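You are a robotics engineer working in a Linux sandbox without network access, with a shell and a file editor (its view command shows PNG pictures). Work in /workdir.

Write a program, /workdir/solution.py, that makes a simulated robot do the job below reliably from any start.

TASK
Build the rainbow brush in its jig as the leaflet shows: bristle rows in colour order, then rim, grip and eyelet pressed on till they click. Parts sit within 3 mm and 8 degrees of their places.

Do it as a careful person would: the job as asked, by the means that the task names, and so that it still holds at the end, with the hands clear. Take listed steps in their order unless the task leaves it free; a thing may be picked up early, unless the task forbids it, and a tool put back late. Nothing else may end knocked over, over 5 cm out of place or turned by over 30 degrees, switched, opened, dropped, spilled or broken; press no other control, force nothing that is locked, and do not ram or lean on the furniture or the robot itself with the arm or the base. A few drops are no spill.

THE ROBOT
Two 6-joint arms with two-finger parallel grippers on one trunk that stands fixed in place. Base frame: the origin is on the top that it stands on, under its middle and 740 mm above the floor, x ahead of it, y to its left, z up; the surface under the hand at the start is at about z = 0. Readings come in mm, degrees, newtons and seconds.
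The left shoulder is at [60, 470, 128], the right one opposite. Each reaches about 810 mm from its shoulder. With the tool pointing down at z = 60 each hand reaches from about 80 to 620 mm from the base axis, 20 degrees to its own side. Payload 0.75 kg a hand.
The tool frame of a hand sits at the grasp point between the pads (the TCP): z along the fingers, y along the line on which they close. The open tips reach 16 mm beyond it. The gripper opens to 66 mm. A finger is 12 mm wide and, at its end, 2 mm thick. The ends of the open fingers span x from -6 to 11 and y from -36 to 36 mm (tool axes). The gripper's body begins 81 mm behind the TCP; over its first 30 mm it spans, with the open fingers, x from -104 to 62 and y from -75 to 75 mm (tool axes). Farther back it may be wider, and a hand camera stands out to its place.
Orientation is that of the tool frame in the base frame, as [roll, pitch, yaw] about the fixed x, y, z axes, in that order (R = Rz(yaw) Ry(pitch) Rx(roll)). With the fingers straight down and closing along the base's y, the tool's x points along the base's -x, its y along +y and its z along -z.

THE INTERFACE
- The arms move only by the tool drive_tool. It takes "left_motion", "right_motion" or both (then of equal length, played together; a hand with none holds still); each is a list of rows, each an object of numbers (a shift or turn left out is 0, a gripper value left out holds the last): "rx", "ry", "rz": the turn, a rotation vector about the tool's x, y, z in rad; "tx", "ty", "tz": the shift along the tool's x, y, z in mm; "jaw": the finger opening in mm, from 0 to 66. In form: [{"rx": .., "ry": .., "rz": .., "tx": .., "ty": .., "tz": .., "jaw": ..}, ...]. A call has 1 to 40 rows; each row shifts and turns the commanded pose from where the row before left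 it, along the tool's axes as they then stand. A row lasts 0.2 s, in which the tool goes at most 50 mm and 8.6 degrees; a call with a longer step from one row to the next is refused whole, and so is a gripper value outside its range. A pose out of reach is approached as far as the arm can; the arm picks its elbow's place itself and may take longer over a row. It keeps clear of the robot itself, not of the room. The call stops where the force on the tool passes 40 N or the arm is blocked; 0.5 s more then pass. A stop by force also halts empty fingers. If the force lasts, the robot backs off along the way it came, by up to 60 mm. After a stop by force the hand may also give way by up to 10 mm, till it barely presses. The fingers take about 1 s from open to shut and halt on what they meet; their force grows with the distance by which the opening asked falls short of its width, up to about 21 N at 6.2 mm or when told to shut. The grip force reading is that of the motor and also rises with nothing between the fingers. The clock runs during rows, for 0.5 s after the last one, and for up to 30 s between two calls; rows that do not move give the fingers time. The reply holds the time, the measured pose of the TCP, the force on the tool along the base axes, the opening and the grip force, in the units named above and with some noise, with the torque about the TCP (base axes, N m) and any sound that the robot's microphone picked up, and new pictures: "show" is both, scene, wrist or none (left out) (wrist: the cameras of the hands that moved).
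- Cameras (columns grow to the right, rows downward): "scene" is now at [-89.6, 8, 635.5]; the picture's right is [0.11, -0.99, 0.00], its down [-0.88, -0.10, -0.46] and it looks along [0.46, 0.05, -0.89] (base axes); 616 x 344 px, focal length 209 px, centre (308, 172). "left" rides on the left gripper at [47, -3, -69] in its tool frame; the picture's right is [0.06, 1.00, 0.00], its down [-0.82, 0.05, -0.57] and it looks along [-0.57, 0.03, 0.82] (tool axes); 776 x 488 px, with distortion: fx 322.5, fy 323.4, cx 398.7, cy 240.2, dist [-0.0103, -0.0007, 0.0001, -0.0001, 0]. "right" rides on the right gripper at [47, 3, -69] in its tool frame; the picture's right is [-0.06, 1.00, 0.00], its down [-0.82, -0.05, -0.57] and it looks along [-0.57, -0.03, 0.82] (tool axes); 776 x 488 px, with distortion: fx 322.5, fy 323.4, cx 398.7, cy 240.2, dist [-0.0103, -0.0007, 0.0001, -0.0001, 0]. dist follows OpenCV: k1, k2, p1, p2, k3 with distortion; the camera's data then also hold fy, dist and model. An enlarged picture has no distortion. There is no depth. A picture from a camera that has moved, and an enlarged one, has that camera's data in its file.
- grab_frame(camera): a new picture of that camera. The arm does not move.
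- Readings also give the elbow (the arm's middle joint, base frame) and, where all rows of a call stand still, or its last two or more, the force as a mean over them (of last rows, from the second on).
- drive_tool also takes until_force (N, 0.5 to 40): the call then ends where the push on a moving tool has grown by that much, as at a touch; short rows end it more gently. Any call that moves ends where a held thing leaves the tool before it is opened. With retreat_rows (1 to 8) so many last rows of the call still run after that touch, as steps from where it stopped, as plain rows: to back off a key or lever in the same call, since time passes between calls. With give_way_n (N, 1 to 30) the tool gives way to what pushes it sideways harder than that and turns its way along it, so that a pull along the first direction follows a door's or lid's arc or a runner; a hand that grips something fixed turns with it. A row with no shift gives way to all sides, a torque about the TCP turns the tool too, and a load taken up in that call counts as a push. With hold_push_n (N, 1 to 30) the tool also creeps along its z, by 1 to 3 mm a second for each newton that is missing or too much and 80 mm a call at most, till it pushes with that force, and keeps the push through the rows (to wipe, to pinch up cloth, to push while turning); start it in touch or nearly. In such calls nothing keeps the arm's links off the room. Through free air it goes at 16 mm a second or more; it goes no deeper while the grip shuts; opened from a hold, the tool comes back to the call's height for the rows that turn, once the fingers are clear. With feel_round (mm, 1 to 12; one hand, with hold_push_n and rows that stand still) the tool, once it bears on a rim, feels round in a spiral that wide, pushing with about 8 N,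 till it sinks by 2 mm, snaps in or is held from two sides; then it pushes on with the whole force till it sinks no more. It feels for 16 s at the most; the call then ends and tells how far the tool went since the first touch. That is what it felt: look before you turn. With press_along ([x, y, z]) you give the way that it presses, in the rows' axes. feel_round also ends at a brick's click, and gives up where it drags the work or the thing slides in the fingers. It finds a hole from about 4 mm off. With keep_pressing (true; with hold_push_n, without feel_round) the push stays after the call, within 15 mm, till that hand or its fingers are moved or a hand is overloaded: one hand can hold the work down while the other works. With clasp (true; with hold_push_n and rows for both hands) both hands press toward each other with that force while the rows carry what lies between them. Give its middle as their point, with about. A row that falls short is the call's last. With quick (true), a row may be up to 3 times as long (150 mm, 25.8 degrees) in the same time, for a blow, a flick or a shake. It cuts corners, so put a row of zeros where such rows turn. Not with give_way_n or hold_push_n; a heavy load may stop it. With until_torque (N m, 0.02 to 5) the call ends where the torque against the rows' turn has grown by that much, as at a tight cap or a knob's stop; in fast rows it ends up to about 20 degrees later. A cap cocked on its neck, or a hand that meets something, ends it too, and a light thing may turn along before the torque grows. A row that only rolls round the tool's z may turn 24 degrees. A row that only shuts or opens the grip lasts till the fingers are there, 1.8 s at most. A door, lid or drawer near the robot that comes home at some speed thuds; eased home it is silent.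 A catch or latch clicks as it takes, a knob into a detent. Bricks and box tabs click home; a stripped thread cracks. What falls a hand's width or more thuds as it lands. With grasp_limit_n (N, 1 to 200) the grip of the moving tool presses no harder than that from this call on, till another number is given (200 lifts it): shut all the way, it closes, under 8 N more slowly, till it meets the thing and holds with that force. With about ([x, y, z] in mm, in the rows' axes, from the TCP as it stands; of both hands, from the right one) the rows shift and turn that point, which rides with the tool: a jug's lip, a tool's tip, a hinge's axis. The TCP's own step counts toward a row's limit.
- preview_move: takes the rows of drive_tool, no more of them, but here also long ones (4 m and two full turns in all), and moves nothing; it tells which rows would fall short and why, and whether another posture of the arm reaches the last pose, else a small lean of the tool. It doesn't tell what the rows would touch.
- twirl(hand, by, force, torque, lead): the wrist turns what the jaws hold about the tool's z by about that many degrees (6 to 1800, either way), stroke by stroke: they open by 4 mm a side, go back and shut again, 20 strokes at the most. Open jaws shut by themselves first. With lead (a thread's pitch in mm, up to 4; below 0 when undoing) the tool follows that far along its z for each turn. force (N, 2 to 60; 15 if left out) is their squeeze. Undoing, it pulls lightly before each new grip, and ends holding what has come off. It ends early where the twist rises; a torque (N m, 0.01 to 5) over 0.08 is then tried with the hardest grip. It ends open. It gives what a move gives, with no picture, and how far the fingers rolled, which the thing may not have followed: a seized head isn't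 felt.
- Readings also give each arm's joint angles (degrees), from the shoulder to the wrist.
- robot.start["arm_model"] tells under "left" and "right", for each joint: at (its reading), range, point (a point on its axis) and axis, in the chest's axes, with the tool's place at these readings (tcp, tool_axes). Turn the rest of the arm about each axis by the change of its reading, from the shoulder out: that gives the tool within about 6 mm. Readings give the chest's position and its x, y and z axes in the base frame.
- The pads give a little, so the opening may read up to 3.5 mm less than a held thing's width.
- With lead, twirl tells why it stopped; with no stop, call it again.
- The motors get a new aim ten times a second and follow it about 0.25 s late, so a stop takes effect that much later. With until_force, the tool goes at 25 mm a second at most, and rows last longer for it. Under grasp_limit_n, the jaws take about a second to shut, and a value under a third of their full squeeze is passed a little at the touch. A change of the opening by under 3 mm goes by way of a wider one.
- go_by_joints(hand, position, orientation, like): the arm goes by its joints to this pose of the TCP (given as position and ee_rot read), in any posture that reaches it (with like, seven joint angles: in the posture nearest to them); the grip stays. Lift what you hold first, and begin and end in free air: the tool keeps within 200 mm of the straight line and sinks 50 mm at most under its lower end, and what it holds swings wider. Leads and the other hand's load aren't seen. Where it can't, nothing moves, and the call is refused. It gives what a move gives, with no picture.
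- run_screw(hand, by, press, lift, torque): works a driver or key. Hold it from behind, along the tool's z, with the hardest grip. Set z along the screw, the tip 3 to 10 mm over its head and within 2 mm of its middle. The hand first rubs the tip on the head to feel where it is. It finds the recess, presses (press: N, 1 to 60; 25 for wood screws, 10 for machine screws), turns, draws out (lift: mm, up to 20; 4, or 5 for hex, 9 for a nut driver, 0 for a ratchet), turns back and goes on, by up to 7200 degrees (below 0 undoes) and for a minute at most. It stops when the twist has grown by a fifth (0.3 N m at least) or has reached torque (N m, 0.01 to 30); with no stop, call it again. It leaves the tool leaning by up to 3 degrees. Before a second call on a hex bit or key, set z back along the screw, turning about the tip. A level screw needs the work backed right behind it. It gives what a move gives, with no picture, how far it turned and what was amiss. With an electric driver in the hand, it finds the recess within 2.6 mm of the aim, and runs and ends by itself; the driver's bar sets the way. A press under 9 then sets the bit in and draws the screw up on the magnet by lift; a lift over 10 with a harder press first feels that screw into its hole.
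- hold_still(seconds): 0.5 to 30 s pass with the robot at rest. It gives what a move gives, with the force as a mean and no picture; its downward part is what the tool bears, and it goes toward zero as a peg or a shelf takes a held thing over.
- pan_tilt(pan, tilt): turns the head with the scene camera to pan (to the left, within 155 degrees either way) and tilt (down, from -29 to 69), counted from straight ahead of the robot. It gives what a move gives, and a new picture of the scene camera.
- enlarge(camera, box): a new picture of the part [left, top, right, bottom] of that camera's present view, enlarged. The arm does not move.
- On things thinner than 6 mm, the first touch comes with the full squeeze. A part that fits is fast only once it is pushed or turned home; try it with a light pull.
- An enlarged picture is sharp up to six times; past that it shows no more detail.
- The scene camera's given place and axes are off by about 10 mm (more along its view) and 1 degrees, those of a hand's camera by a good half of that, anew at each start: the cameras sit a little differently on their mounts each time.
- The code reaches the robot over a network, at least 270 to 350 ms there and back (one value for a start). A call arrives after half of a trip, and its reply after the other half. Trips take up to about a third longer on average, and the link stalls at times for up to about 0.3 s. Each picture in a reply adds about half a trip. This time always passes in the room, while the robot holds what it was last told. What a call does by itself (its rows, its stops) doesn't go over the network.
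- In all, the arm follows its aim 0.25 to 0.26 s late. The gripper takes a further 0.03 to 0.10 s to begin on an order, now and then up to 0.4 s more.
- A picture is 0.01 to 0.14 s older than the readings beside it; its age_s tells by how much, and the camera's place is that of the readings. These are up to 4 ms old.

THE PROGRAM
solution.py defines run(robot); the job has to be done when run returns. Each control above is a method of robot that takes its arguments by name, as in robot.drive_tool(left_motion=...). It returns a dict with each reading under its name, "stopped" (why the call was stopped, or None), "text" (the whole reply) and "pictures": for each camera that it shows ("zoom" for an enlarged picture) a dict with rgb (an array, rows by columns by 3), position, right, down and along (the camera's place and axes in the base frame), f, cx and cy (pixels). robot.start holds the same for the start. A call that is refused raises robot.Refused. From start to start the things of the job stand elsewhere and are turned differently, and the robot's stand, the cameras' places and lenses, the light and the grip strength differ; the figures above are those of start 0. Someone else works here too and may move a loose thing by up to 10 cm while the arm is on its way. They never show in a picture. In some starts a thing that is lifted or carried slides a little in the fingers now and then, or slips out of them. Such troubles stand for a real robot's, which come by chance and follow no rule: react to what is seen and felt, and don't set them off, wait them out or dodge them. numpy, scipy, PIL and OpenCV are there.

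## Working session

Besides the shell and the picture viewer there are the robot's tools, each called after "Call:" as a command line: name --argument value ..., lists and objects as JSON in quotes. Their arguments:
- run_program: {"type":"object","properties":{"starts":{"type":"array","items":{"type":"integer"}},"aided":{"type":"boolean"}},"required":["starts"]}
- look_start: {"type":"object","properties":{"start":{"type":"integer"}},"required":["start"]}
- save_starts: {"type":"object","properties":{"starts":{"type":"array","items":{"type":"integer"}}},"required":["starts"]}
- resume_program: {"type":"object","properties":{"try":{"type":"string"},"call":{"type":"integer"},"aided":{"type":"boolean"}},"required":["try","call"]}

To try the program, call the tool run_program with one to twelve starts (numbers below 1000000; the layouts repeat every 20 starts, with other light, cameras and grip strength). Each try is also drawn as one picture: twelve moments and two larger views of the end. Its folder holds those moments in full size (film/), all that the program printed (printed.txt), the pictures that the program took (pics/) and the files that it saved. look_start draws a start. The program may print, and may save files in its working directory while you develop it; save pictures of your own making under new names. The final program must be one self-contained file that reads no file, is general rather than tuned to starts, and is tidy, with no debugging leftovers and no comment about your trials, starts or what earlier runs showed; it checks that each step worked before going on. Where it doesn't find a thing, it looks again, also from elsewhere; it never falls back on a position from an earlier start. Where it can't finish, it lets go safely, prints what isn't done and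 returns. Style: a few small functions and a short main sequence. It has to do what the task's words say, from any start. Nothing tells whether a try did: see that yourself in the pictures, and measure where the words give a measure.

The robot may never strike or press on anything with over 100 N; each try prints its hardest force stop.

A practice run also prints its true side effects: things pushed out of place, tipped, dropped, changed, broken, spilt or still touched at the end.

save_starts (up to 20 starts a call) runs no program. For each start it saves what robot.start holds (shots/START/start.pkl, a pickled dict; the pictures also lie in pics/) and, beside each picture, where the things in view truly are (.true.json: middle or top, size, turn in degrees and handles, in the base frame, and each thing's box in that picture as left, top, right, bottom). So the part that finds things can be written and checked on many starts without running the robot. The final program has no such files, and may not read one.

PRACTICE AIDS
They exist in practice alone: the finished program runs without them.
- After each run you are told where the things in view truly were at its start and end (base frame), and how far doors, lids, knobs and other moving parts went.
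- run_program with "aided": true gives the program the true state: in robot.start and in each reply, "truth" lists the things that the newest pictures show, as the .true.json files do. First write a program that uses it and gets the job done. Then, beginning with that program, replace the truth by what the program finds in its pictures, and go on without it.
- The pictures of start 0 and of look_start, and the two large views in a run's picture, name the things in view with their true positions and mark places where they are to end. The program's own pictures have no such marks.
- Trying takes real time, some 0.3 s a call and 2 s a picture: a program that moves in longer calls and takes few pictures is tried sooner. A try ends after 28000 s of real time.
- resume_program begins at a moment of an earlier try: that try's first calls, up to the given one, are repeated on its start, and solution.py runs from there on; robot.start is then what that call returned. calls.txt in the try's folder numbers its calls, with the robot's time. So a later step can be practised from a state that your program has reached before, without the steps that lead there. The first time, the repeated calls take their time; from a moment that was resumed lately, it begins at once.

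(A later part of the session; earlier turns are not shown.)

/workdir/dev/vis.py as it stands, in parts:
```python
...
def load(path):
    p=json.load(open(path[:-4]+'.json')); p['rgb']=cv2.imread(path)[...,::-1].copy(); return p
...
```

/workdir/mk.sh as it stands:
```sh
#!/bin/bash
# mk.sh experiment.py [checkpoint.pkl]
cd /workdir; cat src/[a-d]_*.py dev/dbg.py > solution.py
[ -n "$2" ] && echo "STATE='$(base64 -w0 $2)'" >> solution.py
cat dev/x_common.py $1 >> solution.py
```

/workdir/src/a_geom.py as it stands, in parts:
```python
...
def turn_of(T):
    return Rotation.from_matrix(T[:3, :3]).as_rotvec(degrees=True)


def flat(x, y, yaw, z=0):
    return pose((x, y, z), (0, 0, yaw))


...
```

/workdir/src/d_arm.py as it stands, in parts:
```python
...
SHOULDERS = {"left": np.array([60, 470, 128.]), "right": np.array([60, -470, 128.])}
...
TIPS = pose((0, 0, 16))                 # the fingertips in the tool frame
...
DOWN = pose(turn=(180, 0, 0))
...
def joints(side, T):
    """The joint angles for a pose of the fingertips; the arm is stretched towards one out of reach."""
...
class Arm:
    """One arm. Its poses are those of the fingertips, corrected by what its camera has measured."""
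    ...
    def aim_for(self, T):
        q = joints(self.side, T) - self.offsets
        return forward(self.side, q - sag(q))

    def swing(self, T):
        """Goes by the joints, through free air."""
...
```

```bash
cd /workdir; cat src/d_arm.py; cat dev/dbg.py; cat dev/x_common.py
```

```text
# ------------------------------------------------------------------ the arms

SHOULDERS = {"left": np.array([60, 470, 128.]), "right": np.array([60, -470, 128.])}
JOINT_AXES = np.eye(3)[[2, 1, 1, 2, 1, 2]]
LINKS = ((0, 0, 0), (0, 0, 0), (60, 0, 300), (0, 0, 300), (0, 0, 0), (0, 0, 0))
TIPS = pose((0, 0, 16))                 # the fingertips in the tool frame
HAND = 216                              # from the wrist to the fingertips
DOWN = pose(turn=(180, 0, 0))
FRICTION = np.array([0.33, 0.7, -0.58, 0.25, 0.25, 0.3])    # how far each joint may rest from its aim


def forward(side, q):
    """The pose of the fingertips at the joint angles q."""
    T = pose(SHOULDERS[side])
    for link, axis, angle in zip(LINKS, JOINT_AXES, q):
        T = T @ pose(link, axis * angle)
    return T @ pose((0, 0, HAND))


def joints(side, T):
    """The joint angles for a pose of the fingertips; the arm is stretched towards one out of reach."""
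    x, y, z = T[:3, 3] - HAND * T[:3, 2] - SHOULDERS[side]
    upper, crank = np.hypot(60, 300), np.arctan2(60, 300)
    bend = np.arccos(np.clip((x * x + y * y + z * z - upper ** 2 - 300 ** 2) / (600 * upper), -1, 1))
    lift = np.arctan2(np.hypot(x, y), z) - np.arctan2(300 * np.sin(bend), upper + 300 * np.cos(bend)) - crank
    waist, lift, elbow = np.degrees([np.arctan2(y, x), lift, bend + crank])
    M = inv(flat(0, 0, waist) @ pose(turn=(0, lift + elbow, 0))) @ T
    wrist = np.degrees([np.arctan2(M[1, 2], M[0, 2]), np.arccos(M[2, 2]), np.arctan2(M[2, 1], -M[2, 0])])
    return np.r_[waist, lift, elbow, wrist]


def sag(q):
    """How far gravity bends the joints from their aims."""
    upper, fore, hand = np.sin(np.radians([q[1] + 11.3, q[1] + q[2], q[1] + q[2] + q[4]]))
    return np.array([0, 1.1 * upper + 0.56 * fore + 0.18 * hand, 0.56 * fore + 0.13 * hand, 0, 0.2 * hand, 0])


class Arm:
    """One arm. Its poses are those of the fingertips, corrected by what its camera has measured."""

    def __init__(self, robot, side):
        self.robot, self.side, self.reply = robot, side, robot.start
        self.read_mount = inv(self.reading()) @ View(robot.start["pictures"][side]).camera
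        self.mount = self.read_mount    # the camera, seen from the fingertips
        self.offsets = np.zeros(6)      # true joint angles less their readings
        self.balance = np.ones(3)       # white balance of the camera
        self.aim = None                 # the pose last commanded
        self.jig = None                 # the jig, as this arm has seen it

    def value(self, name):
        return self.reply[self.side + "_" + name]

    def reading(self):
        turn = Rotation.from_euler("xyz", self.value("ee_rot"), degrees=True).as_rotvec(degrees=True)
        return pose(self.value("position"), turn) @ TIPS

    def corrected(self, reading):
        return forward(self.side, joints(self.side, reading) + self.offsets)

    def where(self):
        return self.corrected(self.reading())

    def aim_for(self, T):
        q = joints(self.side, T) - self.offsets
        return forward(self.side, q - sag(q))

    def swing(self, T):
        """Goes by the joints, through free air."""
        aim = self.aim_for(T)
        tool = aim @ inv(TIPS)
        self.reply = self.robot.go_by_joints(
            hand=self.side, position=tool[:3, 3].tolist(),
            orientation=Rotation.from_matrix(tool[:3, :3]).as_euler("xyz", degrees=True).tolist())
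        self.aim = aim

    def drive(self, aims, jaw=None, **options):
        """Commands one row for each of these poses."""
        rows = []
        for aim in aims:
            step = TIPS @ inv(self.aim) @ aim @ inv(TIPS)
            shift, turn = step[:3, 3].round(1), np.radians(turn_of(step)).round(4)
            self.aim = self.aim @ inv(TIPS) @ pose(shift, np.degrees(turn)) @ TIPS
            rows.append(dict(zip(("tx", "ty", "tz", "rx", "ry", "rz"), np.r_[shift, turn].tolist())))
        if jaw is not None:
            rows[0]["jaw"] = float(jaw)
        for k in range(0, len(rows), 40):
            self.reply = self.robot.drive_tool(**{self.side + "_motion": rows[k:k + 40]}, **options)

    def shaken(self, aim):
        """A fading shake about a pose, which leaves each joint in the middle of its friction."""
        q = joints(self.side, aim)
        return [forward(self.side, q + FRICTION * size * (-1) ** k)
                for k, size in enumerate(np.linspace(1.9, 0.6, 12))] + [aim]

    def move(self, *poses, step=30, settle=False, **options):
        aims = [self.aim]
        for T in poses:
            aims += between(aims[-1], self.aim_for(T), step)
        self.drive(aims[1:] + (self.shaken(aims[-1]) if settle else []), **options)

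    def grip(self, opening, **options):
        self.drive([self.aim], opening, **options)

    def look(self, zoom=2.0, middle=(390, 225)):
        """An enlarged picture of the hand camera, with the fingers marked as hiding things."""
        half = np.array([388, 244]) / zoom
        middle = np.clip(middle, half, (776, 488) - half)
        box = np.rint(np.r_[middle - half, middle + half]).astype(int).tolist()
        view = View(self.robot.enlarge(camera=self.side, box=box)["pictures"]["zoom"], self.balance)
        view.reading = view.camera @ inv(self.read_mount)
        view.camera = self.corrected(view.reading) @ self.mount
        view.hide(inv(self.mount), finger_solids(self.value("opening"), 60))
        return view

    def facing(self, point, yaw, distance, lean=0):
        """The pose from which the camera looks at a point."""
        T = flat(0, 0, yaw) @ DOWN @ pose(turn=(0, lean, 0))
        return pose(point - apply(T @ self.mount, (0, -0.15 * distance, distance))) @ T


import pickle, base64, sys, time
LOG=[]
def strip(r):
    r=dict(r)
    if 'pictures' in r: r['pictures']={k:{a:b for a,b in v.items() if a!='rgb'} for k,v in r['pictures'].items()}
    return r
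class Rec:
    def __init__(s, robot): s.r=robot; s.start=robot.start; s.Refused=robot.Refused; LOG.append(('start',{},strip(robot.start)))
    def __getattr__(s,n):
        f=getattr(s.r,n)
        def g(**k):
            r=f(**k); LOG.append((n,k,strip(r))); return r
        return g
BASE=[0]
def ncall(): return BASE[0]+len(LOG)-1
def ckpt(tag,**objs):
    class P(pickle.Pickler):
        def persistent_id(s,o):
            if isinstance(o,Rec): return 'robot'
            if isinstance(o,np.ndarray) and o.size>20000: return 'big'
            if type(o).__name__=='Arm' and o is not s.top: pass
    d={k:({a:b for a,b in vars(o).items() if a not in('robot','reply')} if isinstance(o,Arm) else o) for k,o in objs.items()}
    pickle.dump((ncall(),d,{k:strip(o.reply) for k,o in objs.items() if isinstance(o,Arm)}),open('ck_%s.pkl'%tag,'wb')); print('CKPT',tag,ncall())
def restore(robot):
    n,d,rep=pickle.loads(base64.b64decode(STATE)); BASE[0]=n
    for k in rep:
        a=Arm.__new__(Arm); vars(a).update(d[k]); a.robot=robot; a.reply=rep[k]; d[k]=a
    return d
def tv(T): return np.r_[T[:3,3],turn_of(T)].round(2)
def show(a,tag=''):
    e=joints(a.side,a.reading())-joints(a.side,a.aim); txt=a.reply['text']
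    print(tag,'#%d'%ncall(),'t',a.reply['time_s'],'tips',a.where()[:3,3].round(1),'e',(e-sag(joints(a.side,a.aim))).round(2),'F',a.value('force'),'o',a.value('opening'),a.value('gripper_force'),a.reply['stopped'] or '',[l for l in txt.split('\n') if not l.startswith(('left_','right_','time_s','chest','head','right joints','left joints'))])
def save(view,name,*items):
    im=np.clip(view.rgb[...,::-1],0,255).astype(np.uint8).copy()
    for T,P in items:
        if isinstance(P,list): P=view.silhouette(T,P)[0]
        uv=view.project(apply(T,P))
        for (u,v),s in zip(uv,view.sees(uv)):
            if s: cv2.circle(im,(int(u*16),int(v*16)),10,(0,255,255),-1,cv2.LINE_AA,4)
    cv2.imwrite('o%03d_%s.jpg'%(ncall(),name),im)
def truth(robot,name):
    for n,k,r in LOG[::-1]:
        for t in r.get('truth') or []:
            if t['name']==name: return t
def run(robot):
    np.set_printoptions(suppress=True,linewidth=200,precision=2)
    try: main(Rec(robot))
    finally: pickle.dump(LOG,open('log.pkl','wb'))
class Part:
    def __init__(s,name,solids,hue,hue_range,saturation,home):
        s.name,s.solids,s.hue,s.hue_range,s.saturation,s.home=name,solids,hue,hue_range,saturation,home
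ROWS=[('red',0,7,29,4,5.33),('orange',16,7,37,6,4.78),('yellow',48,8,42,7,4.58),('green',105,14,44,7,4.58),('teal',182,14,42,7,4.58),('blue',230,12,37,6,4.78),('purple',262,12,29,4,5.33)]
PARTS={n:Part(n+' bristle row',row_solids(L,c,p),h,r,.35,flat(HEAD+14*(k-3),0,0,15)) for k,(n,h,r,L,c,p) in enumerate(ROWS)}
PARTS['rim']=Part('brush rim',rim_solids(),327,14,.2,flat(HEAD,0,0,20))
PARTS['grip']=Part('handle grip',[block(60,15,11,2)],327,14,.2,flat(POCKET,0,0,16))
PARTS['eyelet']=Part('hanging eyelet',eyelet_solids(),36,14,.25,flat(HOLE,0,0,14))
def solve_arm(arm,sights,mount):
    def model(x): return mount@pose(x[6:9],x[9:12]), arm.jig@flat(*x[12:])
    def misses(x):
        M,J=model(x); out=[x/np.r_[1,1,1,3,3,3,.2,.2,.2,.5,.5,.5,20,20,3]]
        for q,T in sights:
            E=inv(J)@forward(arm.side,q+x[:6])@M@T; c=apply(inv(T),(0,0,150))
            out+=[(apply(E,c)-c)/.6,turn_of(E)/.25]
        return np.concatenate(out)
    s=least_squares(misses,np.zeros(15),loss='soft_l1'); x=s.x
    arm.offsets=x[:6]; arm.mount,arm.jig=model(x); print('cal',x,np.abs(s.fun[15:]).max())
def calibrate(arm,jig):
    arm.jig=jig; sights=[]; mount=arm.mount
    for k,(X,yaw,d,lean) in enumerate(((0,180,200,0),(54,-100,160,0),(-60,110,160,0),(-40,150,170,-25),(40,-140,170,10))):
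        T=arm.facing(apply(arm.jig,(X,0,22)),yaw,d,lean)
        (arm.move if k else arm.swing)(T)
        v=arm.look(1.6)
        if k==0:
            h=v.hidden; v.hidden=h*0; F,sh=fit_fingers(v,inv(mount),arm.value('opening')); save(v,'fing',(F,finger_solids(66,22))); print('fingers',tv(mount@F),sh); mount=arm.mount=inv(F); v.hide(F,finger_solids(66,60))
        J,sh=fit_jig(v,inv(v.camera)@arm.jig,90 if k<3 else 45); save(v,'jig',(J,JIG_EDGES[0])); print('jig',sh,tv(inv(arm.jig)@v.camera@J))
        sights.append((joints(arm.side,v.reading),J)); solve_arm(arm,sights,mount)
def tpose(t): return flat(t['centre'][0],t['centre'][1],t['yaw'])
def see(arm,part,W,reach=50,yaws=range(-12,13,4),zoom=2,tag='part',spread=(5,5,5,.5,.5,5)):
    v=arm.look(zoom); C=inv(v.camera)
    T,sh=fit_part(v,part,[C@W@flat(0,0,y) for y in yaws],reach,spread); save(v,tag,(T,part.solids)); print(tag,'share',round(sh,2),'world',tv(v.camera@T),'hand',tv(DOWN@arm.mount@T))
    return v,T

def level(W): return flat(W[0,3],W[1,3],yaw_of(W),W[2,3])
def both(arm,p,H,J,tag='both',zoom=2,reach=16):
    v=arm.look(zoom); C=inv(v.camera)
    T,sh=fit_part(v,p,[inv(arm.mount)@H],reach,(3,3,3,3,3,3)); save(v,tag+'p',(T,p.solids)); v.hide(T,p.solids)
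    K,sj=fit_jig(v,C@J); save(v,tag+'j',(K,JIG_EDGES[0]))
    E=inv(K@p.home)@T; print(tag,'shares %.2f %.2f'%(sh,sj),'part-home',tv(E),'hand',tv(DOWN@arm.mount@T))
    return arm.mount@T,v.camera@K,E
def buzz(arm,aims,size=1.3):
    return [forward(arm.side,joints(arm.side,a)+FRICTION*s*(-1)**k) for k,(a,s) in enumerate(zip(aims,np.broadcast_to(size,len(aims))))]
def jig_only(arm,p,H,J):
    v=arm.look(2); T=inv(arm.mount)@H; v.hide(T,p.solids); K,sj=fit_jig(v,inv(v.camera)@J); return v.camera@K,inv(K@p.home)@T
def tr(robot,p):
    a,b=truth(robot,p.name),truth(robot,'brush body'); return a['centre'],a['tilt'],b['centre'],b['tilt']
def heard(arm): return [l for l in arm.reply['text'].split('\n') if not l.startswith(('left_','right_','time_s','chest','head','right joints','left joints'))]
KP=np.array([43,265,227,10.4,37,10.4])
def jacobian(side,q):
    T=forward(side,q); return np.array([(forward(side,q+.01*e)[:3,3]-T[:3,3])/np.radians(.01) for e in np.eye(6)]).T/1000
def pushed(arm,aim,F,joints_=(0,1,2,3,4)):
    q=joints(arm.side,aim); dq=np.degrees(jacobian(arm.side,q).T@F/KP); m=np.zeros(6); m[list(joints_)]=1
    return forward(arm.side,q+dq*m)
```

```bash
cd /workdir; for f in e5 e7 e12 e13; do echo "## $f"; cat dev/$f.py; done; cat last.sh; ls runs; ls runs/019_start0; cat shots/0/pics/000_scene.true.json | head -c 2500
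```

```text
## e5
def main(robot):
    R=Arm(robot,'right'); L=Arm(robot,'left')
    L.swing(flat(250,400,180,200)@DOWN)
    calibrate(R,flat(370,-86,-90))
    ckpt('cal',R=R,L=L)
    p=PARTS['red']; W=flat(241,36,180)
    R.move(W@flat(0,0,0,50)@DOWN,settle=True); show(R)
    v,T=see(R,p,W); W=v.camera@T; W=flat(W[0,3],W[1,3],yaw_of(W),W[2,3])
    R.move(W@flat(0,0,0,22)@DOWN,settle=True,jaw=50); show(R)
    v,T=see(R,p,W); W=v.camera@T; W=flat(W[0,3],W[1,3],yaw_of(W),W[2,3])
    ckpt('over',R=R,L=L,W=W)
## e7
def main(robot):
    d=restore(robot); R,L,W=d['R'],d['L'],d['W']; p=PARTS['red']
    v,T=see(R,p,W); W=level(v.camera@T)
    R.move(W@flat(0,0,0,13)@DOWN,settle=True); show(R); see(R,p,W)
    R.grip(0); show(R,'shut'); v,T=see(R,p,W,spread=(3,3,3,3,3,3)); H=R.mount@T
    J=R.jig
    R.move(W@flat(0,0,0,65)@DOWN,raised(J@p.home,35)@inv(H),raised(J@p.home,18)@inv(H),settle=True); show(R)
    H,J,E=both(R,p,H,J); bias=np.eye(4)
    for dz in (13,11.5,11.5):
        G=raised(J@p.home,dz)@inv(H); R.move(G@bias,settle=True); show(R); bias=inv(R.where())@G@bias
        H,J,E=both(R,p,H,J)
    ckpt('hover',R=R,L=L,H=H,J=J)
    R.drive([R.aim]*10,hold_push_n=15,feel_round=6); show(R,'feel')
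    H,J,E=both(R,p,H,J)
    print(truth(robot,p.name))
## e12
def main(robot):
    d=restore(robot); R,L,H,J=d['R'],d['L'],d['H'],d['J']; p=PARTS['red']
    c=np.array([4.5,14.5,0]); tilt=np.array([-3,8,0])
    def corner(): return apply(inv(J@p.home)@R.where()@H,c)-c-(.4,.4,9)
    def goal(off,k=1): return J@p.home@pose(c+(.4,.4,9)+off,tilt*k)@pose(-c)@inv(H)
    R.move(raised(J@p.home,30)@inv(H))
    for dx,dy in ((0,0),(.8,0),(-.8,0),(0,.8),(0,-.8),(.8,.8),(-.8,-.8),(-1.5,-1.5),(.8,-1.5),(-1.5,.8)):
        off=np.array([-1.4+dx,-1.4+dy,1.5]); u=J[:3,:3]@(1,1,0); aim=raised(R.aim_for(goal(off)),-5); log=[]
        for i in range(5):
            top=pose(-6*u+(0,0,30))@aim; R.drive(between(R.aim,top,15)+[top,pose((0,0,18))@aim,raised(aim,9),raised(aim,4),aim])
            if i==0: J,E=jig_only(R,p,H,J)
            e=off-corner(); log.append(e.round(1))
            if norm(e[:2])<.5 and e[2]>-1.5: break
            aim=pose(J[:3,:3]@e)@aim
        a=corner(); aim=raised(aim,-a[2]-1.8)
        R.drive([aim]); b=corner()
        aim=pushed(R,aim,u*1.0,(3,4)); R.drive([aim,aim]); c1=corner()
        aim=raised(aim,-5); R.drive([raised(aim,2.5),aim]); c2=corner()
        print(dx,dy,i,'hover',a,'dip',b,'push',c1,'down',c2,R.value('force'),heard(R),tr(robot,p),np.array(log).T.tolist())
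        up=R.aim_for(R.where()); R.drive([raised(up,k) for k in (0,4,8,12,16,20,26)])
## e13
def glide(a,T,B,hold,wig,relax,step=8):
    q=joints(a.side,a.where()); aims=[]
    for P in between(a.where(),T,step,4):
        n=joints(a.side,P); r=n-a.offsets; aims.append(forward(a.side,r-sag(r)+B*np.clip((n-q)/.05,-1,1))); s=np.clip((n-q)/.05,-1,1); q=n
    aims=aims+aims[-1:]*hold+[a.aim_for(T)]*relax
    aims=[A@pose((0,0,0),(0,0,wig*(-1)**k)) for k,A in enumerate(aims)]
    a.drive(aims+[aims[-1]@pose((0,0,0),(0,0,wig*(-1)**len(aims)))]); return s
def main(robot):
    R=Arm(robot,'right'); rng=np.random.default_rng(0); B=np.array([.29,.7,.55,.12,.1,.22]); D=[]
    for c in ((370,-140,90),):
      T0=flat(c[0],c[1],-90,c[2])@DOWN; R.swing(T0)
      for hold,sz,wig,relax in ((2,3,0,1),(2,3,.4,1),(3,3,.4,3),(3,3,.8,3),(2,3,0,0),(3,3,.8,0)):
        E=[];S=[];X=[]
        for i in range(20):
            T=pose(T0[:3,3]+rng.normal(0,sz,3))@pose(turn=turn_of(T0))@pose(turn=rng.normal(0,sz/5,3)); s=glide(R,T,B,hold,wig,relax)
            E.append(joints('right',R.where())-joints('right',T)); S.append(s); X.append(R.where()[:3,3]-T[:3,3])
        E,S=np.array(E),np.array(S); fit=np.array([np.polyfit(S[:,j],E[:,j],1) for j in range(6)])
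        print(hold,wig,relax,'gain',fit[:,0],'res',(E-S*fit[:,0]-fit[:,1]).std(0),'xyz',np.mean(X,0),np.std(X,0))
#!/bin/bash
cd /workdir; d=$(ls -d runs/* | tail -1); echo $d
002_start1
003_start12
004_start12
005_start0
006_start0
007_start0
008_start0
009_start0
010_start0
011_start0
012_start0
013_start0
014_start0
015_start0
016_start0
017_start0
018_start0
018_start20
019_start0
calls.txt
film
film.png
log.pkl
pics
printed.txt
solution.py
{"time_s": 0.0, "things": [{"name": "red bristle row", "centre": [241.0, 36.0, 14.0], "size": [9.0, 29.0, 28.0], "yaw": 180.0, "tilt": 0, "foot_top_z": [0.0, 28.0], "box": [304, 165, 313, 171]}, {"name": "orange bristle row", "centre": [238.0, -242.0, 14.0], "size": [9.0, 37.0, 28.0], "yaw": 178.0, "tilt": 0, "foot_top_z": [0.0, 28.0], "box": [385, 176, 398, 183]}, {"name": "yellow bristle row", "centre": [276.0, 296.0, 14.0], "size": [9.0, 42.0, 28.0], "yaw": 49.0, "tilt": 0, "foot_top_z": [0.0, 28.0], "box": [231, 146, 243, 156]}, {"name": "green bristle row", "centre": [453.0, -212.0, 14.0], "size": [9.0, 44.0, 28.0], "yaw": -57.0, "tilt": 0, "foot_top_z": [0.0, 28.0], "box": [376, 123, 385, 134]}, {"name": "teal bristle row", "centre": [271.0, -27.0, 14.0], "size": [9.0, 42.0, 28.0], "yaw": 146.0, "tilt": 0, "foot_top_z": [0.0, 28.0], "box": [323, 159, 334, 169]}, {"name": "blue bristle row", "centre": [484.0, -405.0, 14.0], "size": [9.0, 37.0, 28.0], "yaw": 165.0, "tilt": 0, "foot_top_z": [0.0, 28.0]}, {"name": "purple bristle row", "centre": [336.0, 206.0, 14.0], "size": [9.0, 29.0, 28.0], "yaw": -51.0, "tilt": 0, "foot_top_z": [0.0, 28.0]}, {"name": "brush rim", "centre": [134.0, -335.0, 5.0], "size": [124.0, 58.0, 9.0], "yaw": 134.0, "tilt": 0, "foot_top_z": [0.0, 9.0], "box": [406, 200, 441, 231]}, {"name": "handle grip",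 "centre": [493.0, 150.0, 6.0], "size": [60.0, 15.0, 11.0], "yaw": -155.0, "tilt": 0, "foot_top_z": [0.0, 11.0], "box": [285, 104, 292, 117]}, {"name": "hanging eyelet", "centre": [341.0, -295.0, 7.0], "size": [18.0, 18.0, 14.0], "yaw": 63.0, "tilt": 0, "foot_top_z": [0.0, 14.0]}, {"name": "brush body", "centre": [370.0, -86.0, 16.0], "size": [232.0, 58.0, 16.0], "yaw": -90.0, "tilt": 0, "foot_top_z": [8.0, 24.0], "box": [315, 134, 380, 151]}, {"name": "leaflet", "centre": [616.0, -133.0, 133.0], "size": [420.0, 193.0, 265.0], "yaw": -96.0, "tilt": 0, "foot_top_z": [0.0, 265.0], "box": [309, 11, 450, 123]}, {"name": "eyelet stand", "centre": [335.0, -400.0, 5.0], "size": [36.0, 36.0, 10.0], "yaw": -90.0, "tilt": 0, "foot_top_z": [0.0, 10.0], "box": [429, 156, 442, 167]}]}
```

View /workdir/start0/pics/000_scene.png

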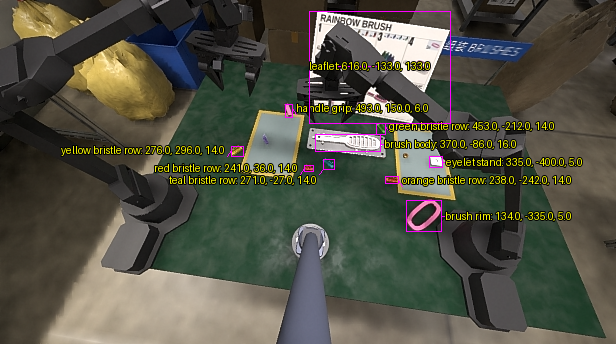

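```bash
cd /workdir; python3 -c "
import pickle,json,numpy as np
s=pickle.load(open('shots/0/start.pkl','rb'))
m=s['arm_model']
print(m['right'])
print([k for k in s])
for S in range(20):
    t=json.load(open(f'shots/{S}/pics/000_scene.true.json'))['things']
    print(S,' '.join('%s(%d,%d,%d)'%(x['name'].split()[0][:2] if 'row' in x['name'] else x['name'].split()[-1][:3],*x['centre'][:2],x['yaw']) for x in t if 'stand' not in x['name']))
"
```

```text
{'at': [63.77, 37.94, 0.0, 35.31, 0.15, 108.15, 63.28], 'range': [[-175.0, 175.0], [-104.0, 70.0], [0.0, 0.0], [2.0, 178.0], [-175.0, 175.0], [-105.0, 126.0], [-175.0, 175.0]], 'point': [[60.0, -470.0, -48.0], [60.0, -470.0, 0.0], [60.0, -470.0, 0.0], [162.3, -262.4, 200.0], [247.0, -90.6, 257.6], [289.3, -4.7, 286.4], [287.9, -6.9, 181.7]], 'axis': [[0.0, 0.0, 1.0], [-0.897, 0.442, 0.0], [0.0, 0.0, 0.0], [-0.897, 0.442, 0.0], [0.4233, 0.859, 0.2881], [-0.8973, 0.4413, 0.0025], [-0.0131, -0.0209, -0.9997]], 'slides': [False, False, False, False, False, False, False], 'tcp': [286.7, -8.9, 86.7], 'tool_axes': [[-0.9999, -0.0083, 0.0125], [-0.0086, 0.9997, -0.0208], [-0.0123, -0.0209, -0.9997]]}
['stopped', 'text', 'time_s', 'left_position', 'left_ee_rot', 'left_force', 'left_wrist_torque', 'left_opening', 'left_gripper_force', 'left_joint angles', 'left_elbow', 'right_position', 'right_ee_rot', 'right_force', 'right_wrist_torque', 'right_opening', 'right_gripper_force', 'right_joint angles', 'right_elbow', 'chest position', 'chest axes', 'head pan, tilt', 'pictures', 'arm_model']
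0 re(241,36,180) or(238,-242,178) ye(276,296,49) gr(453,-212,-57) te(271,-27,146) bl(484,-405,165) pu(336,206,-51) rim(134,-335,134) gri(493,150,-155) eye(341,-295,63) bod(370,-86,-90) lea(616,-133,-96)
1 re(142,-16,-159) or(278,-386,141) ye(433,186,-65) gr(545,-475,103) te(494,190,161) bl(418,-352,-70) pu(515,-24,62) rim(224,-104,94) gri(190,115,-13) eye(456,-161,-96) bod(370,-86,-90) lea(663,29,-91)
2 re(165,134,99) or(516,-261,-26) ye(397,382,68) gr(392,-120,45) te(103,19,2) bl(435,-31,75) pu(246,452,47) rim(255,-153,174) gri(374,184,-29) eye(281,-233,-31) bod(320,14,-90) lea(608,59,-91)
3 re(40,189,69) or(416,-116,124) ye(164,29,-40) gr(69,-103,-125) te(412,-55,-118) bl(203,-117,-58) pu(371,165,-154) rim(218,-216,2) gri(114,185,-31) eye(85,-57,177) bod(320,-36,-90) lea(597,-47,-93)
4 re(288,299,-21) or(296,-283,52) ye(151,-57,-23) gr(290,-62,-123) te(499,235,169) bl(204,-324,-50) pu(325,239,114) rim(172,-165,133) gri(441,106,-98) eye(523,-80,100) bod(370,-86,-90) lea(661,-33,-89)
5 re(246,74,142) or(457,-320,119) ye(405,282,-127) gr(447,-240,16) te(256,122,83) bl(410,-357,153) pu(322,68,-134) rim(393,-497,-2) gri(194,-38,113) eye(193,-216,-32) bod(370,-86,-90) lea(651,-111,-88)
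6 re(311,169,-149) or(453,-25,110) ye(205,114,162) gr(470,-202,-120) te(228,46,-115) bl(530,-425,-117) pu(408,201,133) rim(259,-176,-97) gri(408,105,68) eye(393,-323,-96) bod(370,-86,-90) lea(651,-15,-90)
7 re(292,227,-140) or(329,-255,-107) ye(52,84,4) gr(137,-318,-69) te(240,135,-167) bl(191,-85,30) pu(96,24,-4) rim(128,-218,100) gri(261,27,92) eye(133,-51,50) bod(320,-36,-90) lea(551,-28,-105)
8 re(113,80,-52) or(350,-20,58) ye(498,291,71) gr(138,-140,-106) te(600,223,-172) bl(495,-17,169) pu(424,117,-97) rim(532,-462,-153) gri(250,-88,54) bod(420,-36,-90) lea(685,-40,-95)
9 re(154,-22,68) or(458,-427,81) ye(479,268,19) gr(347,-354,-79) te(303,-14,-33) bl(166,-139,-43) pu(269,182,-114) rim(249,-371,-80) gri(448,0,-69) eye(276,-278,-158) bod(370,-86,-90) lea(649,-7,-90)
10 re(232,150,-25) or(428,-47,95) ye(244,85,-7) gr(404,-395,0) te(167,30,65) bl(331,-210,96) pu(423,38,16) rim(189,-114,-128) gri(374,297,29) eye(275,-272,89) bod(320,-36,-90) lea(588,36,-97)
11 re(228,-142,-4) or(26,-150,44) ye(247,122,76) gr(25,-261,-97) te(131,218,160) bl(298,-328,-109) pu(185,85,143) rim(-60,-361,106) gri(249,34,-153) eye(112,-322,-100) lea(450,-129,-89) bod(170,-86,-90)
12 re(249,169,-22) or(50,-90,-137) ye(261,96,-55) gr(142,-116,85) te(142,293,108) bl(168,-258,22) pu(284,-96,116) rim(-16,-276,135) gri(131,213,0) eye(134,-12,-43) lea(453,67,-93) bod(220,-86,-90)
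13 re(247,11,-27) or(99,-156,165) ye(213,94,-17) gr(344,-351,-5) te(51,91,134) bl(2,-79,-152) pu(255,348,-80) rim(138,-321,170) gri(91,-4,172) eye(6,-327,169) lea(390,2,-88) bod(170,-86,-90)
14 re(314,170,73) or(215,78,170) ye(271,412,-136) gr(183,-368,85) te(113,269,-41) bl(408,-126,92) pu(273,284,54) rim(122,-198,-99) gri(218,-34,-96)
15 re(396,339,111) or(438,-41,9) ye(229,-38,73) gr(481,-417,-144) te(227,15,58) bl(310,-346,147) pu(259,101,120) rim(272,-479,168) gri(408,162,-105) eye(468,-202,-135) bod(370,-86,-90) lea(645,-62,-91)
16 re(393,64,69) or(76,-285,-76) ye(363,147,-114) gr(260,-359,2) te(155,92,116) bl(477,-155,75) pu(180,-21,-76) rim(177,-196,-151) gri(161,-81,62) bod(370,-86,-90) lea(651,-44,-87)
17 re(407,215,-154) or(127,-261,-175) ye(299,58,-21) gr(325,-282,77) te(208,187,-138) bl(313,-352,-28) pu(141,243,62) rim(265,-127,64) gri(82,-131,62) eye(-31,-184,-82) lea(435,-36,-91) bod(170,-86,-90)
18 re(541,52,-121) or(324,-389,-12) ye(412,143,-129) gr(208,-299,-94) te(253,28,79) bl(523,-139,-21) pu(505,93,149) rim(252,-200,-120) gri(357,-133,85) eye(280,-370,-9) bod(420,-36,-90) lea(709,-37,-91)
19 re(583,206,-135) or(276,-366,-20) ye(247,2,-101) gr(323,-255,-149) te(405,147,-134) bl(425,-433,-173) pu(536,203,-175) rim(104,-180,93) gri(126,100,57) bod(370,-86,-90) lea(603,-117,-83)
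```

```bash
cd /workdir; cat > dev/e14.py <<'E'
def prev(a,poses):
    rows=[];A=a.aim
    for T in poses:
        B=a.aim_for(T); s=TIPS@inv(A)@B@inv(TIPS); A=B
        rows.append(dict(zip(("tx","ty","tz","rx","ry","rz"),np.r_[s[:3,3],np.radians(turn_of(s))].tolist())))
    return a.robot.preview_move(**{a.side+'_motion':rows})
def main(robot):
    R=Arm(robot,'right'); L=Arm(robot,'left')
    L.swing(flat(233,570,180,300)@DOWN)
    first=True
    for (x,y,z) in ((-60,-361,3),(138,-321,3),(6,-327,8),(91,-4,5),(52,84,14),(2,-79,14),(85,-57,8)):
        a=L if y>30 else R
        w=np.degrees(np.arctan2(y-SHOULDERS[a.side][1],x-60))
        out=[]
        u=np.array([np.cos(np.radians(w)),np.sin(np.radians(w))]); r=np.hypot(x-60,y-SHOULDERS[a.side][1])
        p=SHOULDERS[a.side][:2]+u*300
        a.swing(flat(*p,w+180,120)@DOWN)
        for roll in range(-150,151,30):
            poses=[flat(*p,w+180+roll*k/3,120)@DOWN for k in (1,2,3)]+[flat(x,y,w+180+roll,zz)@DOWN for zz in (z+60,z)]
            r=prev(a,poses)
            if first: print({k:v for k,v in r.items() if k!='truth'}); first=False
            print((x,y),roll,joints(a.side,poses[-1]).round(0),r['text'][:330].replace('\n','|'))
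        if a is L: L.swing(flat(233,570,180,300)@DOWN)
E
./mk.sh dev/e14.py
```

```text
(no output)
```

Call:
run_program --starts '[0]'

```text
start 0: the program ran to its end; ended at 46 s after 86 calls; force stops 0; side effects: none; picture: runs/020_start0/film.png
truly, at the start (base frame, mm): red bristle row middle [241.0, 36.0, 14.0], turned 180.0 degrees; orange bristle row middle [238.0, -242.0, 14.0], turned 178.0 degrees; yellow bristle row middle [276.0, 296.0, 14.0], turned 49.0 degrees; green bristle row middle [453.0, -212.0, 14.0], turned -57.0 degrees; teal bristle row middle [271.0, -27.0, 14.0], turned 146.0 degrees; blue bristle row middle [484.0, -405.0, 14.0], turned 165.0 degrees; purple bristle row middle [336.0, 206.0, 14.0], turned -51.0 degrees; brush rim middle [134.0, -335.0, 5.0], turned 134.0 degrees; handle grip middle [493.0, 150.0, 6.0], turned -155.0 degrees; hanging eyelet middle [341.0, -295.0, 7.0], turned 63.0 degrees; brush body middle [370.0, -86.0, 16.0], turned -90.0 degrees; leaflet middle [616.0, -133.0, 133.0], turned -96.0 degrees; eyelet stand middle [335.0, -400.0, 5.0], turned -90.0 degrees
truly, at the end (base frame, mm): red bristle row middle [241.0, 36.0, 14.0], turned 180.0 degrees; orange bristle row middle [238.0, -242.0, 14.0], turned 178.0 degrees; yellow bristle row middle [276.0, 296.0, 14.0], turned 49.0 degrees; green bristle row middle [453.0, -212.0, 14.0], turned -57.0 degrees; teal bristle row middle [271.0, -27.0, 14.0], turned 146.0 degrees; blue bristle row middle [484.0, -405.0, 14.0], turned 165.0 degrees; purple bristle row middle [336.0, 206.0, 14.0], turned -51.0 degrees; brush rim middle [134.0, -335.0, 5.0], turned 134.0 degrees; handle grip middle [493.0, 150.0, 6.0], turned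 -155.0 degrees; brush body middle [370.0, -86.0, 16.0], turned -90.0 degrees; eyelet stand middle [335.0, -400.0, 5.0], turned -90.0 degrees
t hand would fall short: row 4, 5 (row 4: the arm would meet the robot's body; short by 13.0 mm and 0.0 degrees; no clear posture reaches the last pose from here)
(2, -79) -30 [ 98.  17. 107.   0.  56.  30.] every row is in reach
(2, -79) 0 [ 98.  17. 107.   0.  56.  -0.] right hand would fall short: row 4, 5 (row 4: the arm would meet the robot's body; short by 44.0 mm and 0.0 degrees; no clear posture reaches the last pose from here; it does with the tool turned by [4.0, -30.0, -1.0] degrees about the base axes)
(2, -79) 30 [ 98.  17. 107.   0.  56. -30.] right hand would fall short: row 4, 5 (row 4: the arm would meet the robot's body; short by 47.0 mm and 0.0 degrees; no clear posture reaches the last pose from here; it does with the tool turned by [19.0, -23.0, -1.0] degrees about the base axes)
(2, -79) 60 [ 98.  17. 107.   0.  56. -60.] right hand would fall short: row 5 (row 5: the arm would meet the robot's body; short by 57.0 mm and 0.0 degrees; no clear posture reaches the last pose from here)
(2, -79) 90 [ 98.  17. 107.   0.  56. -90.] right hand would fall short: row 4, 5 (row 4: the arm would meet the robot's body; short by 15.0 mm and 0.0 degrees; no clear posture reaches the last pose from here)
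(2, -79) 120 [  98.   17.  107.   -0.   56. -120.] right hand would fall short: row 4, 5 (row 4: the arm would meet the robot's body; short by 13.0 mm and 0.0 degrees; no clear posture reaches the last pose from here)
(2, -79) 150 [  98.   17.  107.   -0.   56. -150.] every row is in reach
(85, -57) -150 [ 87.  21. 102.  -0.  57. 150.] every row is in reach
(85, -57) -120 [ 87.  21. 102.  -0.  57. 120.] every row is in reach
(85, -57) -90 [ 87.  21. 102.   0.  57.  90.] every row is in reach
(85, -57) -60 [ 87.  21. 102.   0.  57.  60.] every row is in reach
(85, -57) -30 [ 87.  21. 102.   0.  57.  30.] every row is in reach
(85, -57) 0 [ 87.  21. 102.   0.  57.  -0.] every row is in reach
(85, -57) 30 [ 87.  21. 102.   0.  57. -30.] every row is in reach
(85, -57) 60 [ 87.  21. 102.   0.  57. -60.] right hand would fall short: row 5 (row 5: the arm would meet the robot's body; short by 59.0 mm and 0.0 degrees; no clear posture reaches the last pose from here; it does with the tool turned by [-3.0, 15.0, 0.0] degrees about the base axes)
(85, -57) 90 [ 87.  21. 102.   0.  57. -90.] every row is in reach
(85, -57) 120 [  87.   21.  102.   -0.   57. -120.] every row is in reach
(85, -57) 150 [  87.   21.  102.   -0.   57. -150.] every row is in reach
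```

```bash
cd /workdir; head -c 700 runs/020_start0/printed.txt; echo; sed 1d runs/020_start0/printed.txt | sed 's/hand would fall short//; s/the arm would meet the robot.s body/BODY/; s/no clear posture.*//; s/every row is in reach/ok/' | cut -c1-130
```

```text
{'stopped': None, 'text': "right hand would fall short: row 5 (row 5: the arm would meet the robot's body; short by 60.0 mm and 0.0 degrees; no clear posture reaches the last pose from here; it does with the tool turned by [-15.0, 3.0, 0.0] degrees about the base axes)", 'right hand would fall short': "row 5 (row 5: the arm would meet the robot's body; short by 60.0 mm and 0.0 degrees; no clear posture reaches the last pose from here; it does with the tool turned by [-15.0, 3.0, 0.0] degrees about the base axes)", 'pictures': {}}
(-60, -361) -150 [138. -21. 156.  -0.  45. 150.] right hand would fall short: row 5 (row 5: the arm would meet the robot's body; short by 60.0 mm and 0.0 degrees; n
(-60, -361) -150 [138. -21. 156.  -0.  45. 150.] right : row 5 (row 5: BODY; short by 60.0 mm and 0.0 degrees; 
(-60, -361) -120 [138. -21. 156.  -0.  45. 120.] right : row 5 (row 5: BODY; short by 56.0 mm and 0.0 degrees; 
(-60, -361) -90 [138. -21. 156.  -0.  45.  90.] right : row 5 (row 5: BODY; short by 52.0 mm and 0.0 degrees; 
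(-60, -361) -60 [138. -21. 156.   0.  45.  60.] right : row 5 (row 5: BODY; short by 43.0 mm and 0.0 degrees; 
(-60, -361) -30 [138. -21. 156.   0.  45.  30.] right : row 5 (row 5: BODY; short by 5.0 mm and 0.0 degrees; 
(-60, -361) 0 [138. -21. 156.   0.  45.   0.] right : row 5 (row 5: BODY; short by 61.0 mm and 0.0 degrees; 
(-60, -361) 30 [138. -21. 156.   0.  45. -30.] right : row 5 (row 5: BODY; short by 61.0 mm and 0.0 degrees; 
(-60, -361) 60 [138. -21. 156.   0.  45. -60.] right : row 5 (row 5: BODY; short by 55.0 mm and 0.0 degrees; 
(-60, -361) 90 [138. -21. 156.  -0.  45. -90.] right : row 5 (row 5: BODY; short by 52.0 mm and 0.0 degrees; 
(-60, -361) 120 [ 138.  -21.  156.   -0.   45. -120.] right : row 5 (row 5: BODY; short by 43.0 mm and 0.0 degrees; 
(-60, -361) 150 [ 138.  -21.  156.   -0.   45. -150.] ok
(138, -321) -150 [ 62. -20. 155.  -0.  45. 150.] ok
(138, -321) -120 [ 62. -20. 155.  -0.  45. 120.] right : row 5 (row 5: BODY; short by 12.0 mm and 0.0 degrees; 
(138, -321) -90 [ 62. -20. 155.  -0.  45.  90.] right : row 5 (row 5: BODY; short by 8.0 mm and 0.0 degrees; 
(138, -321) -60 [ 62. -20. 155.  -0.  45.  60.] right : row 5 (row 5: BODY; short by 26.0 mm and 0.0 degrees; 
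(138, -321) -30 [ 62. -20. 155.   0.  45.  30.] ok
(138, -321) 0 [ 62. -20. 155.   0.  45.  -0.] ok
(138, -321) 30 [ 62. -20. 155.   0.  45. -30.] ok
(138, -321) 60 [ 62. -20. 155.   0.  45. -60.] right : row 5 (row 5: BODY; short by 17.0 mm and 0.0 degrees; 
(138, -321) 90 [ 62. -20. 155.  -0.  45. -90.] right : row 5 (row 5: BODY; short by 13.0 mm and 0.0 degrees; 
(138, -321) 120 [  62.  -20.  155.   -0.   45. -120.] right : row 5 (row 5: BODY; short by 27.0 mm and 0.0 degrees; 
(138, -321) 150 [  62.  -20.  155.   -0.   45. -150.] ok
(6, -327) -150 [111. -24. 157.  -0.  48. 150.] right : row 5 (row 5: BODY; short by 19.0 mm and 0.0 degrees; 
(6, -327) -120 [111. -24. 157.  -0.  48. 120.] right : row 5 (row 5: BODY; short by 58.0 mm and 0.0 degrees; 
(6, -327) -90 [111. -24. 157.  -0.  48.  90.] right : row 5 (row 5: BODY; short by 60.0 mm and 0.0 degrees; 
(6, -327) -60 [111. -24. 157.   0.  48.  60.] right : row 5 (row 5: BODY; short by 59.0 mm and 0.0 degrees; 
(6, -327) -30 [111. -24. 157.   0.  48.  30.] right : row 5 (row 5: BODY; short by 16.0 mm and 0.0 degrees; 
(6, -327) 0 [111. -24. 157.   0.  48.  -0.] ok
(6, -327) 30 [111. -24. 157.   0.  48. -30.] right : row 5 (row 5: BODY; short by 21.0 mm and 0.0 degrees; 
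(6, -327) 60 [111. -24. 157.   0.  48. -60.] right : row 5 (row 5: BODY; short by 61.0 mm and 0.0 degrees; 
(6, -327) 90 [111. -24. 157.  -0.  48. -90.] right : row 5 (row 5: BODY; short by 61.0 mm and 0.0 degrees; 
(6, -327) 120 [ 111.  -24.  157.   -0.   48. -120.] right : row 5 (row 5: BODY; short by 56.0 mm and 0.0 degrees; 
(6, -327) 150 [ 111.  -24.  157.   -0.   48. -150.] ok
(91, -4) -150 [ 86.  30.  88.  -0.  63. 150.] right : row 5 (row 5: BODY; short by 24.0 mm and 0.0 degrees; 
(91, -4) -120 [ 86.  30.  88.  -0.  63. 120.] ok
(91, -4) -90 [86. 30. 88. -0. 63. 90.] ok
(91, -4) -60 [86. 30. 88.  0. 63. 60.] ok
(91, -4) -30 [86. 30. 88.  0. 63. 30.] right : row 5 (row 5: BODY; short by 19.0 mm and 0.0 degrees; 
(91, -4) 0 [86. 30. 88.  0. 63.  0.] right : row 5 (row 5: BODY; short by 25.0 mm and 0.0 degrees; 
(91, -4) 30 [ 86.  30.  88.   0.  63. -30.] right : row 5 (row 5: BODY; short by 27.0 mm and 0.0 degrees; 
(91, -4) 60 [ 86.  30.  88.   0.  63. -60.] ok
(91, -4) 90 [ 86.  30.  88.  -0.  63. -90.] right : row 4, 5 (row 4: BODY; short by 30.0 mm and 0.0 degrees; 
(91, -4) 120 [  86.   30.   88.   -0.   63. -120.] ok
(91, -4) 150 [  86.   30.   88.   -0.   63. -150.] right : row 5 (row 5: BODY; short by 19.0 mm and 0.0 degrees; 
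(52, 84) -150 [-91.  16. 109.  -0.  55. 150.] left : row 5 (row 5: BODY; short by 9.0 mm and 0.0 degrees; 
(52, 84) -120 [-91.  16. 109.  -0.  55. 120.] left : row 5 (row 5: BODY; short by 8.0 mm and 0.0 degrees; 
(52, 84) -90 [-91.  16. 109.  -0.  55.  90.] ok
(52, 84) -60 [-91.  16. 109.   0.  55.  60.] left : row 4, 5 (row 4: BODY; short by 9.0 mm and 0.0 degrees; 
(52, 84) -30 [-91.  16. 109.   0.  55.  30.] left : row 4, 5 (row 4: BODY; short by 9.0 mm and 0.0 degrees; 
(52, 84) 0 [-91.  16. 109.   0.  55.   0.] ok
(52, 84) 30 [-91.  16. 109.   0.  55. -30.] left : row 5 (row 5: BODY; short by 5.0 mm and 0.0 degrees; 
(52, 84) 60 [-91.  16. 109.   0.  55. -60.] left : row 5 (row 5: BODY; short by 10.0 mm and 0.0 degrees; 
(52, 84) 90 [-91.  16. 109.  -0.  55. -90.] left : row 5 (row 5: BODY; short by 5.0 mm and 0.0 degrees; 
(52, 84) 120 [ -91.   16.  109.   -0.   55. -120.] ok
(52, 84) 150 [ -91.   16.  109.   -0.   55. -150.] ok
(2, -79) -150 [ 98.  17. 107.  -0.  56. 150.] right : row 5 (row 5: BODY; short by 26.0 mm and 0.0 degrees; 
(2, -79) -120 [ 98.  17. 107.  -0.  56. 120.] right : row 5 (row 5: BODY; short by 61.0 mm and 0.0 degrees; 
(2, -79) -90 [ 98.  17. 107.  -0.  56.  90.] right : row 4, 5 (row 4: BODY; short by 13.0 mm and 0.0 degrees; 
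(2, -79) -60 [ 98.  17. 107.   0.  56.  60.] right : row 4, 5 (row 4: BODY; short by 13.0 mm and 0.0 degrees; 
(2, -79) -30 [ 98.  17. 107.   0.  56.  30.] ok
(2, -79) 0 [ 98.  17. 107.   0.  56.  -0.] right : row 4, 5 (row 4: BODY; short by 44.0 mm and 0.0 degrees; 
(2, -79) 30 [ 98.  17. 107.   0.  56. -30.] right : row 4, 5 (row 4: BODY; short by 47.0 mm and 0.0 degrees; 
(2, -79) 60 [ 98.  17. 107.   0.  56. -60.] right : row 5 (row 5: BODY; short by 57.0 mm and 0.0 degrees; 
(2, -79) 90 [ 98.  17. 107.   0.  56. -90.] right : row 4, 5 (row 4: BODY; short by 15.0 mm and 0.0 degrees; 
(2, -79) 120 [  98.   17.  107.   -0.   56. -120.] right : row 4, 5 (row 4: BODY; short by 13.0 mm and 0.0 degrees; 
(2, -79) 150 [  98.   17.  107.   -0.   56. -150.] ok
(85, -57) -150 [ 87.  21. 102.  -0.  57. 150.] ok
(85, -57) -120 [ 87.  21. 102.  -0.  57. 120.] ok
(85, -57) -90 [ 87.  21. 102.   0.  57.  90.] ok
(85, -57) -60 [ 87.  21. 102.   0.  57.  60.] ok
(85, -57) -30 [ 87.  21. 102.   0.  57.  30.] ok
(85, -57) 0 [ 87.  21. 102.   0.  57.  -0.] ok
(85, -57) 30 [ 87.  21. 102.   0.  57. -30.] ok
(85, -57) 60 [ 87.  21. 102.   0.  57. -60.] right : row 5 (row 5: BODY; short by 59.0 mm and 0.0 degrees; 
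(85, -57) 90 [ 87.  21. 102.   0.  57. -90.] ok
(85, -57) 120 [  87.   21.  102.   -0.   57. -120.] ok
(85, -57) 150 [  87.   21.  102.   -0.   57. -150.] ok
```

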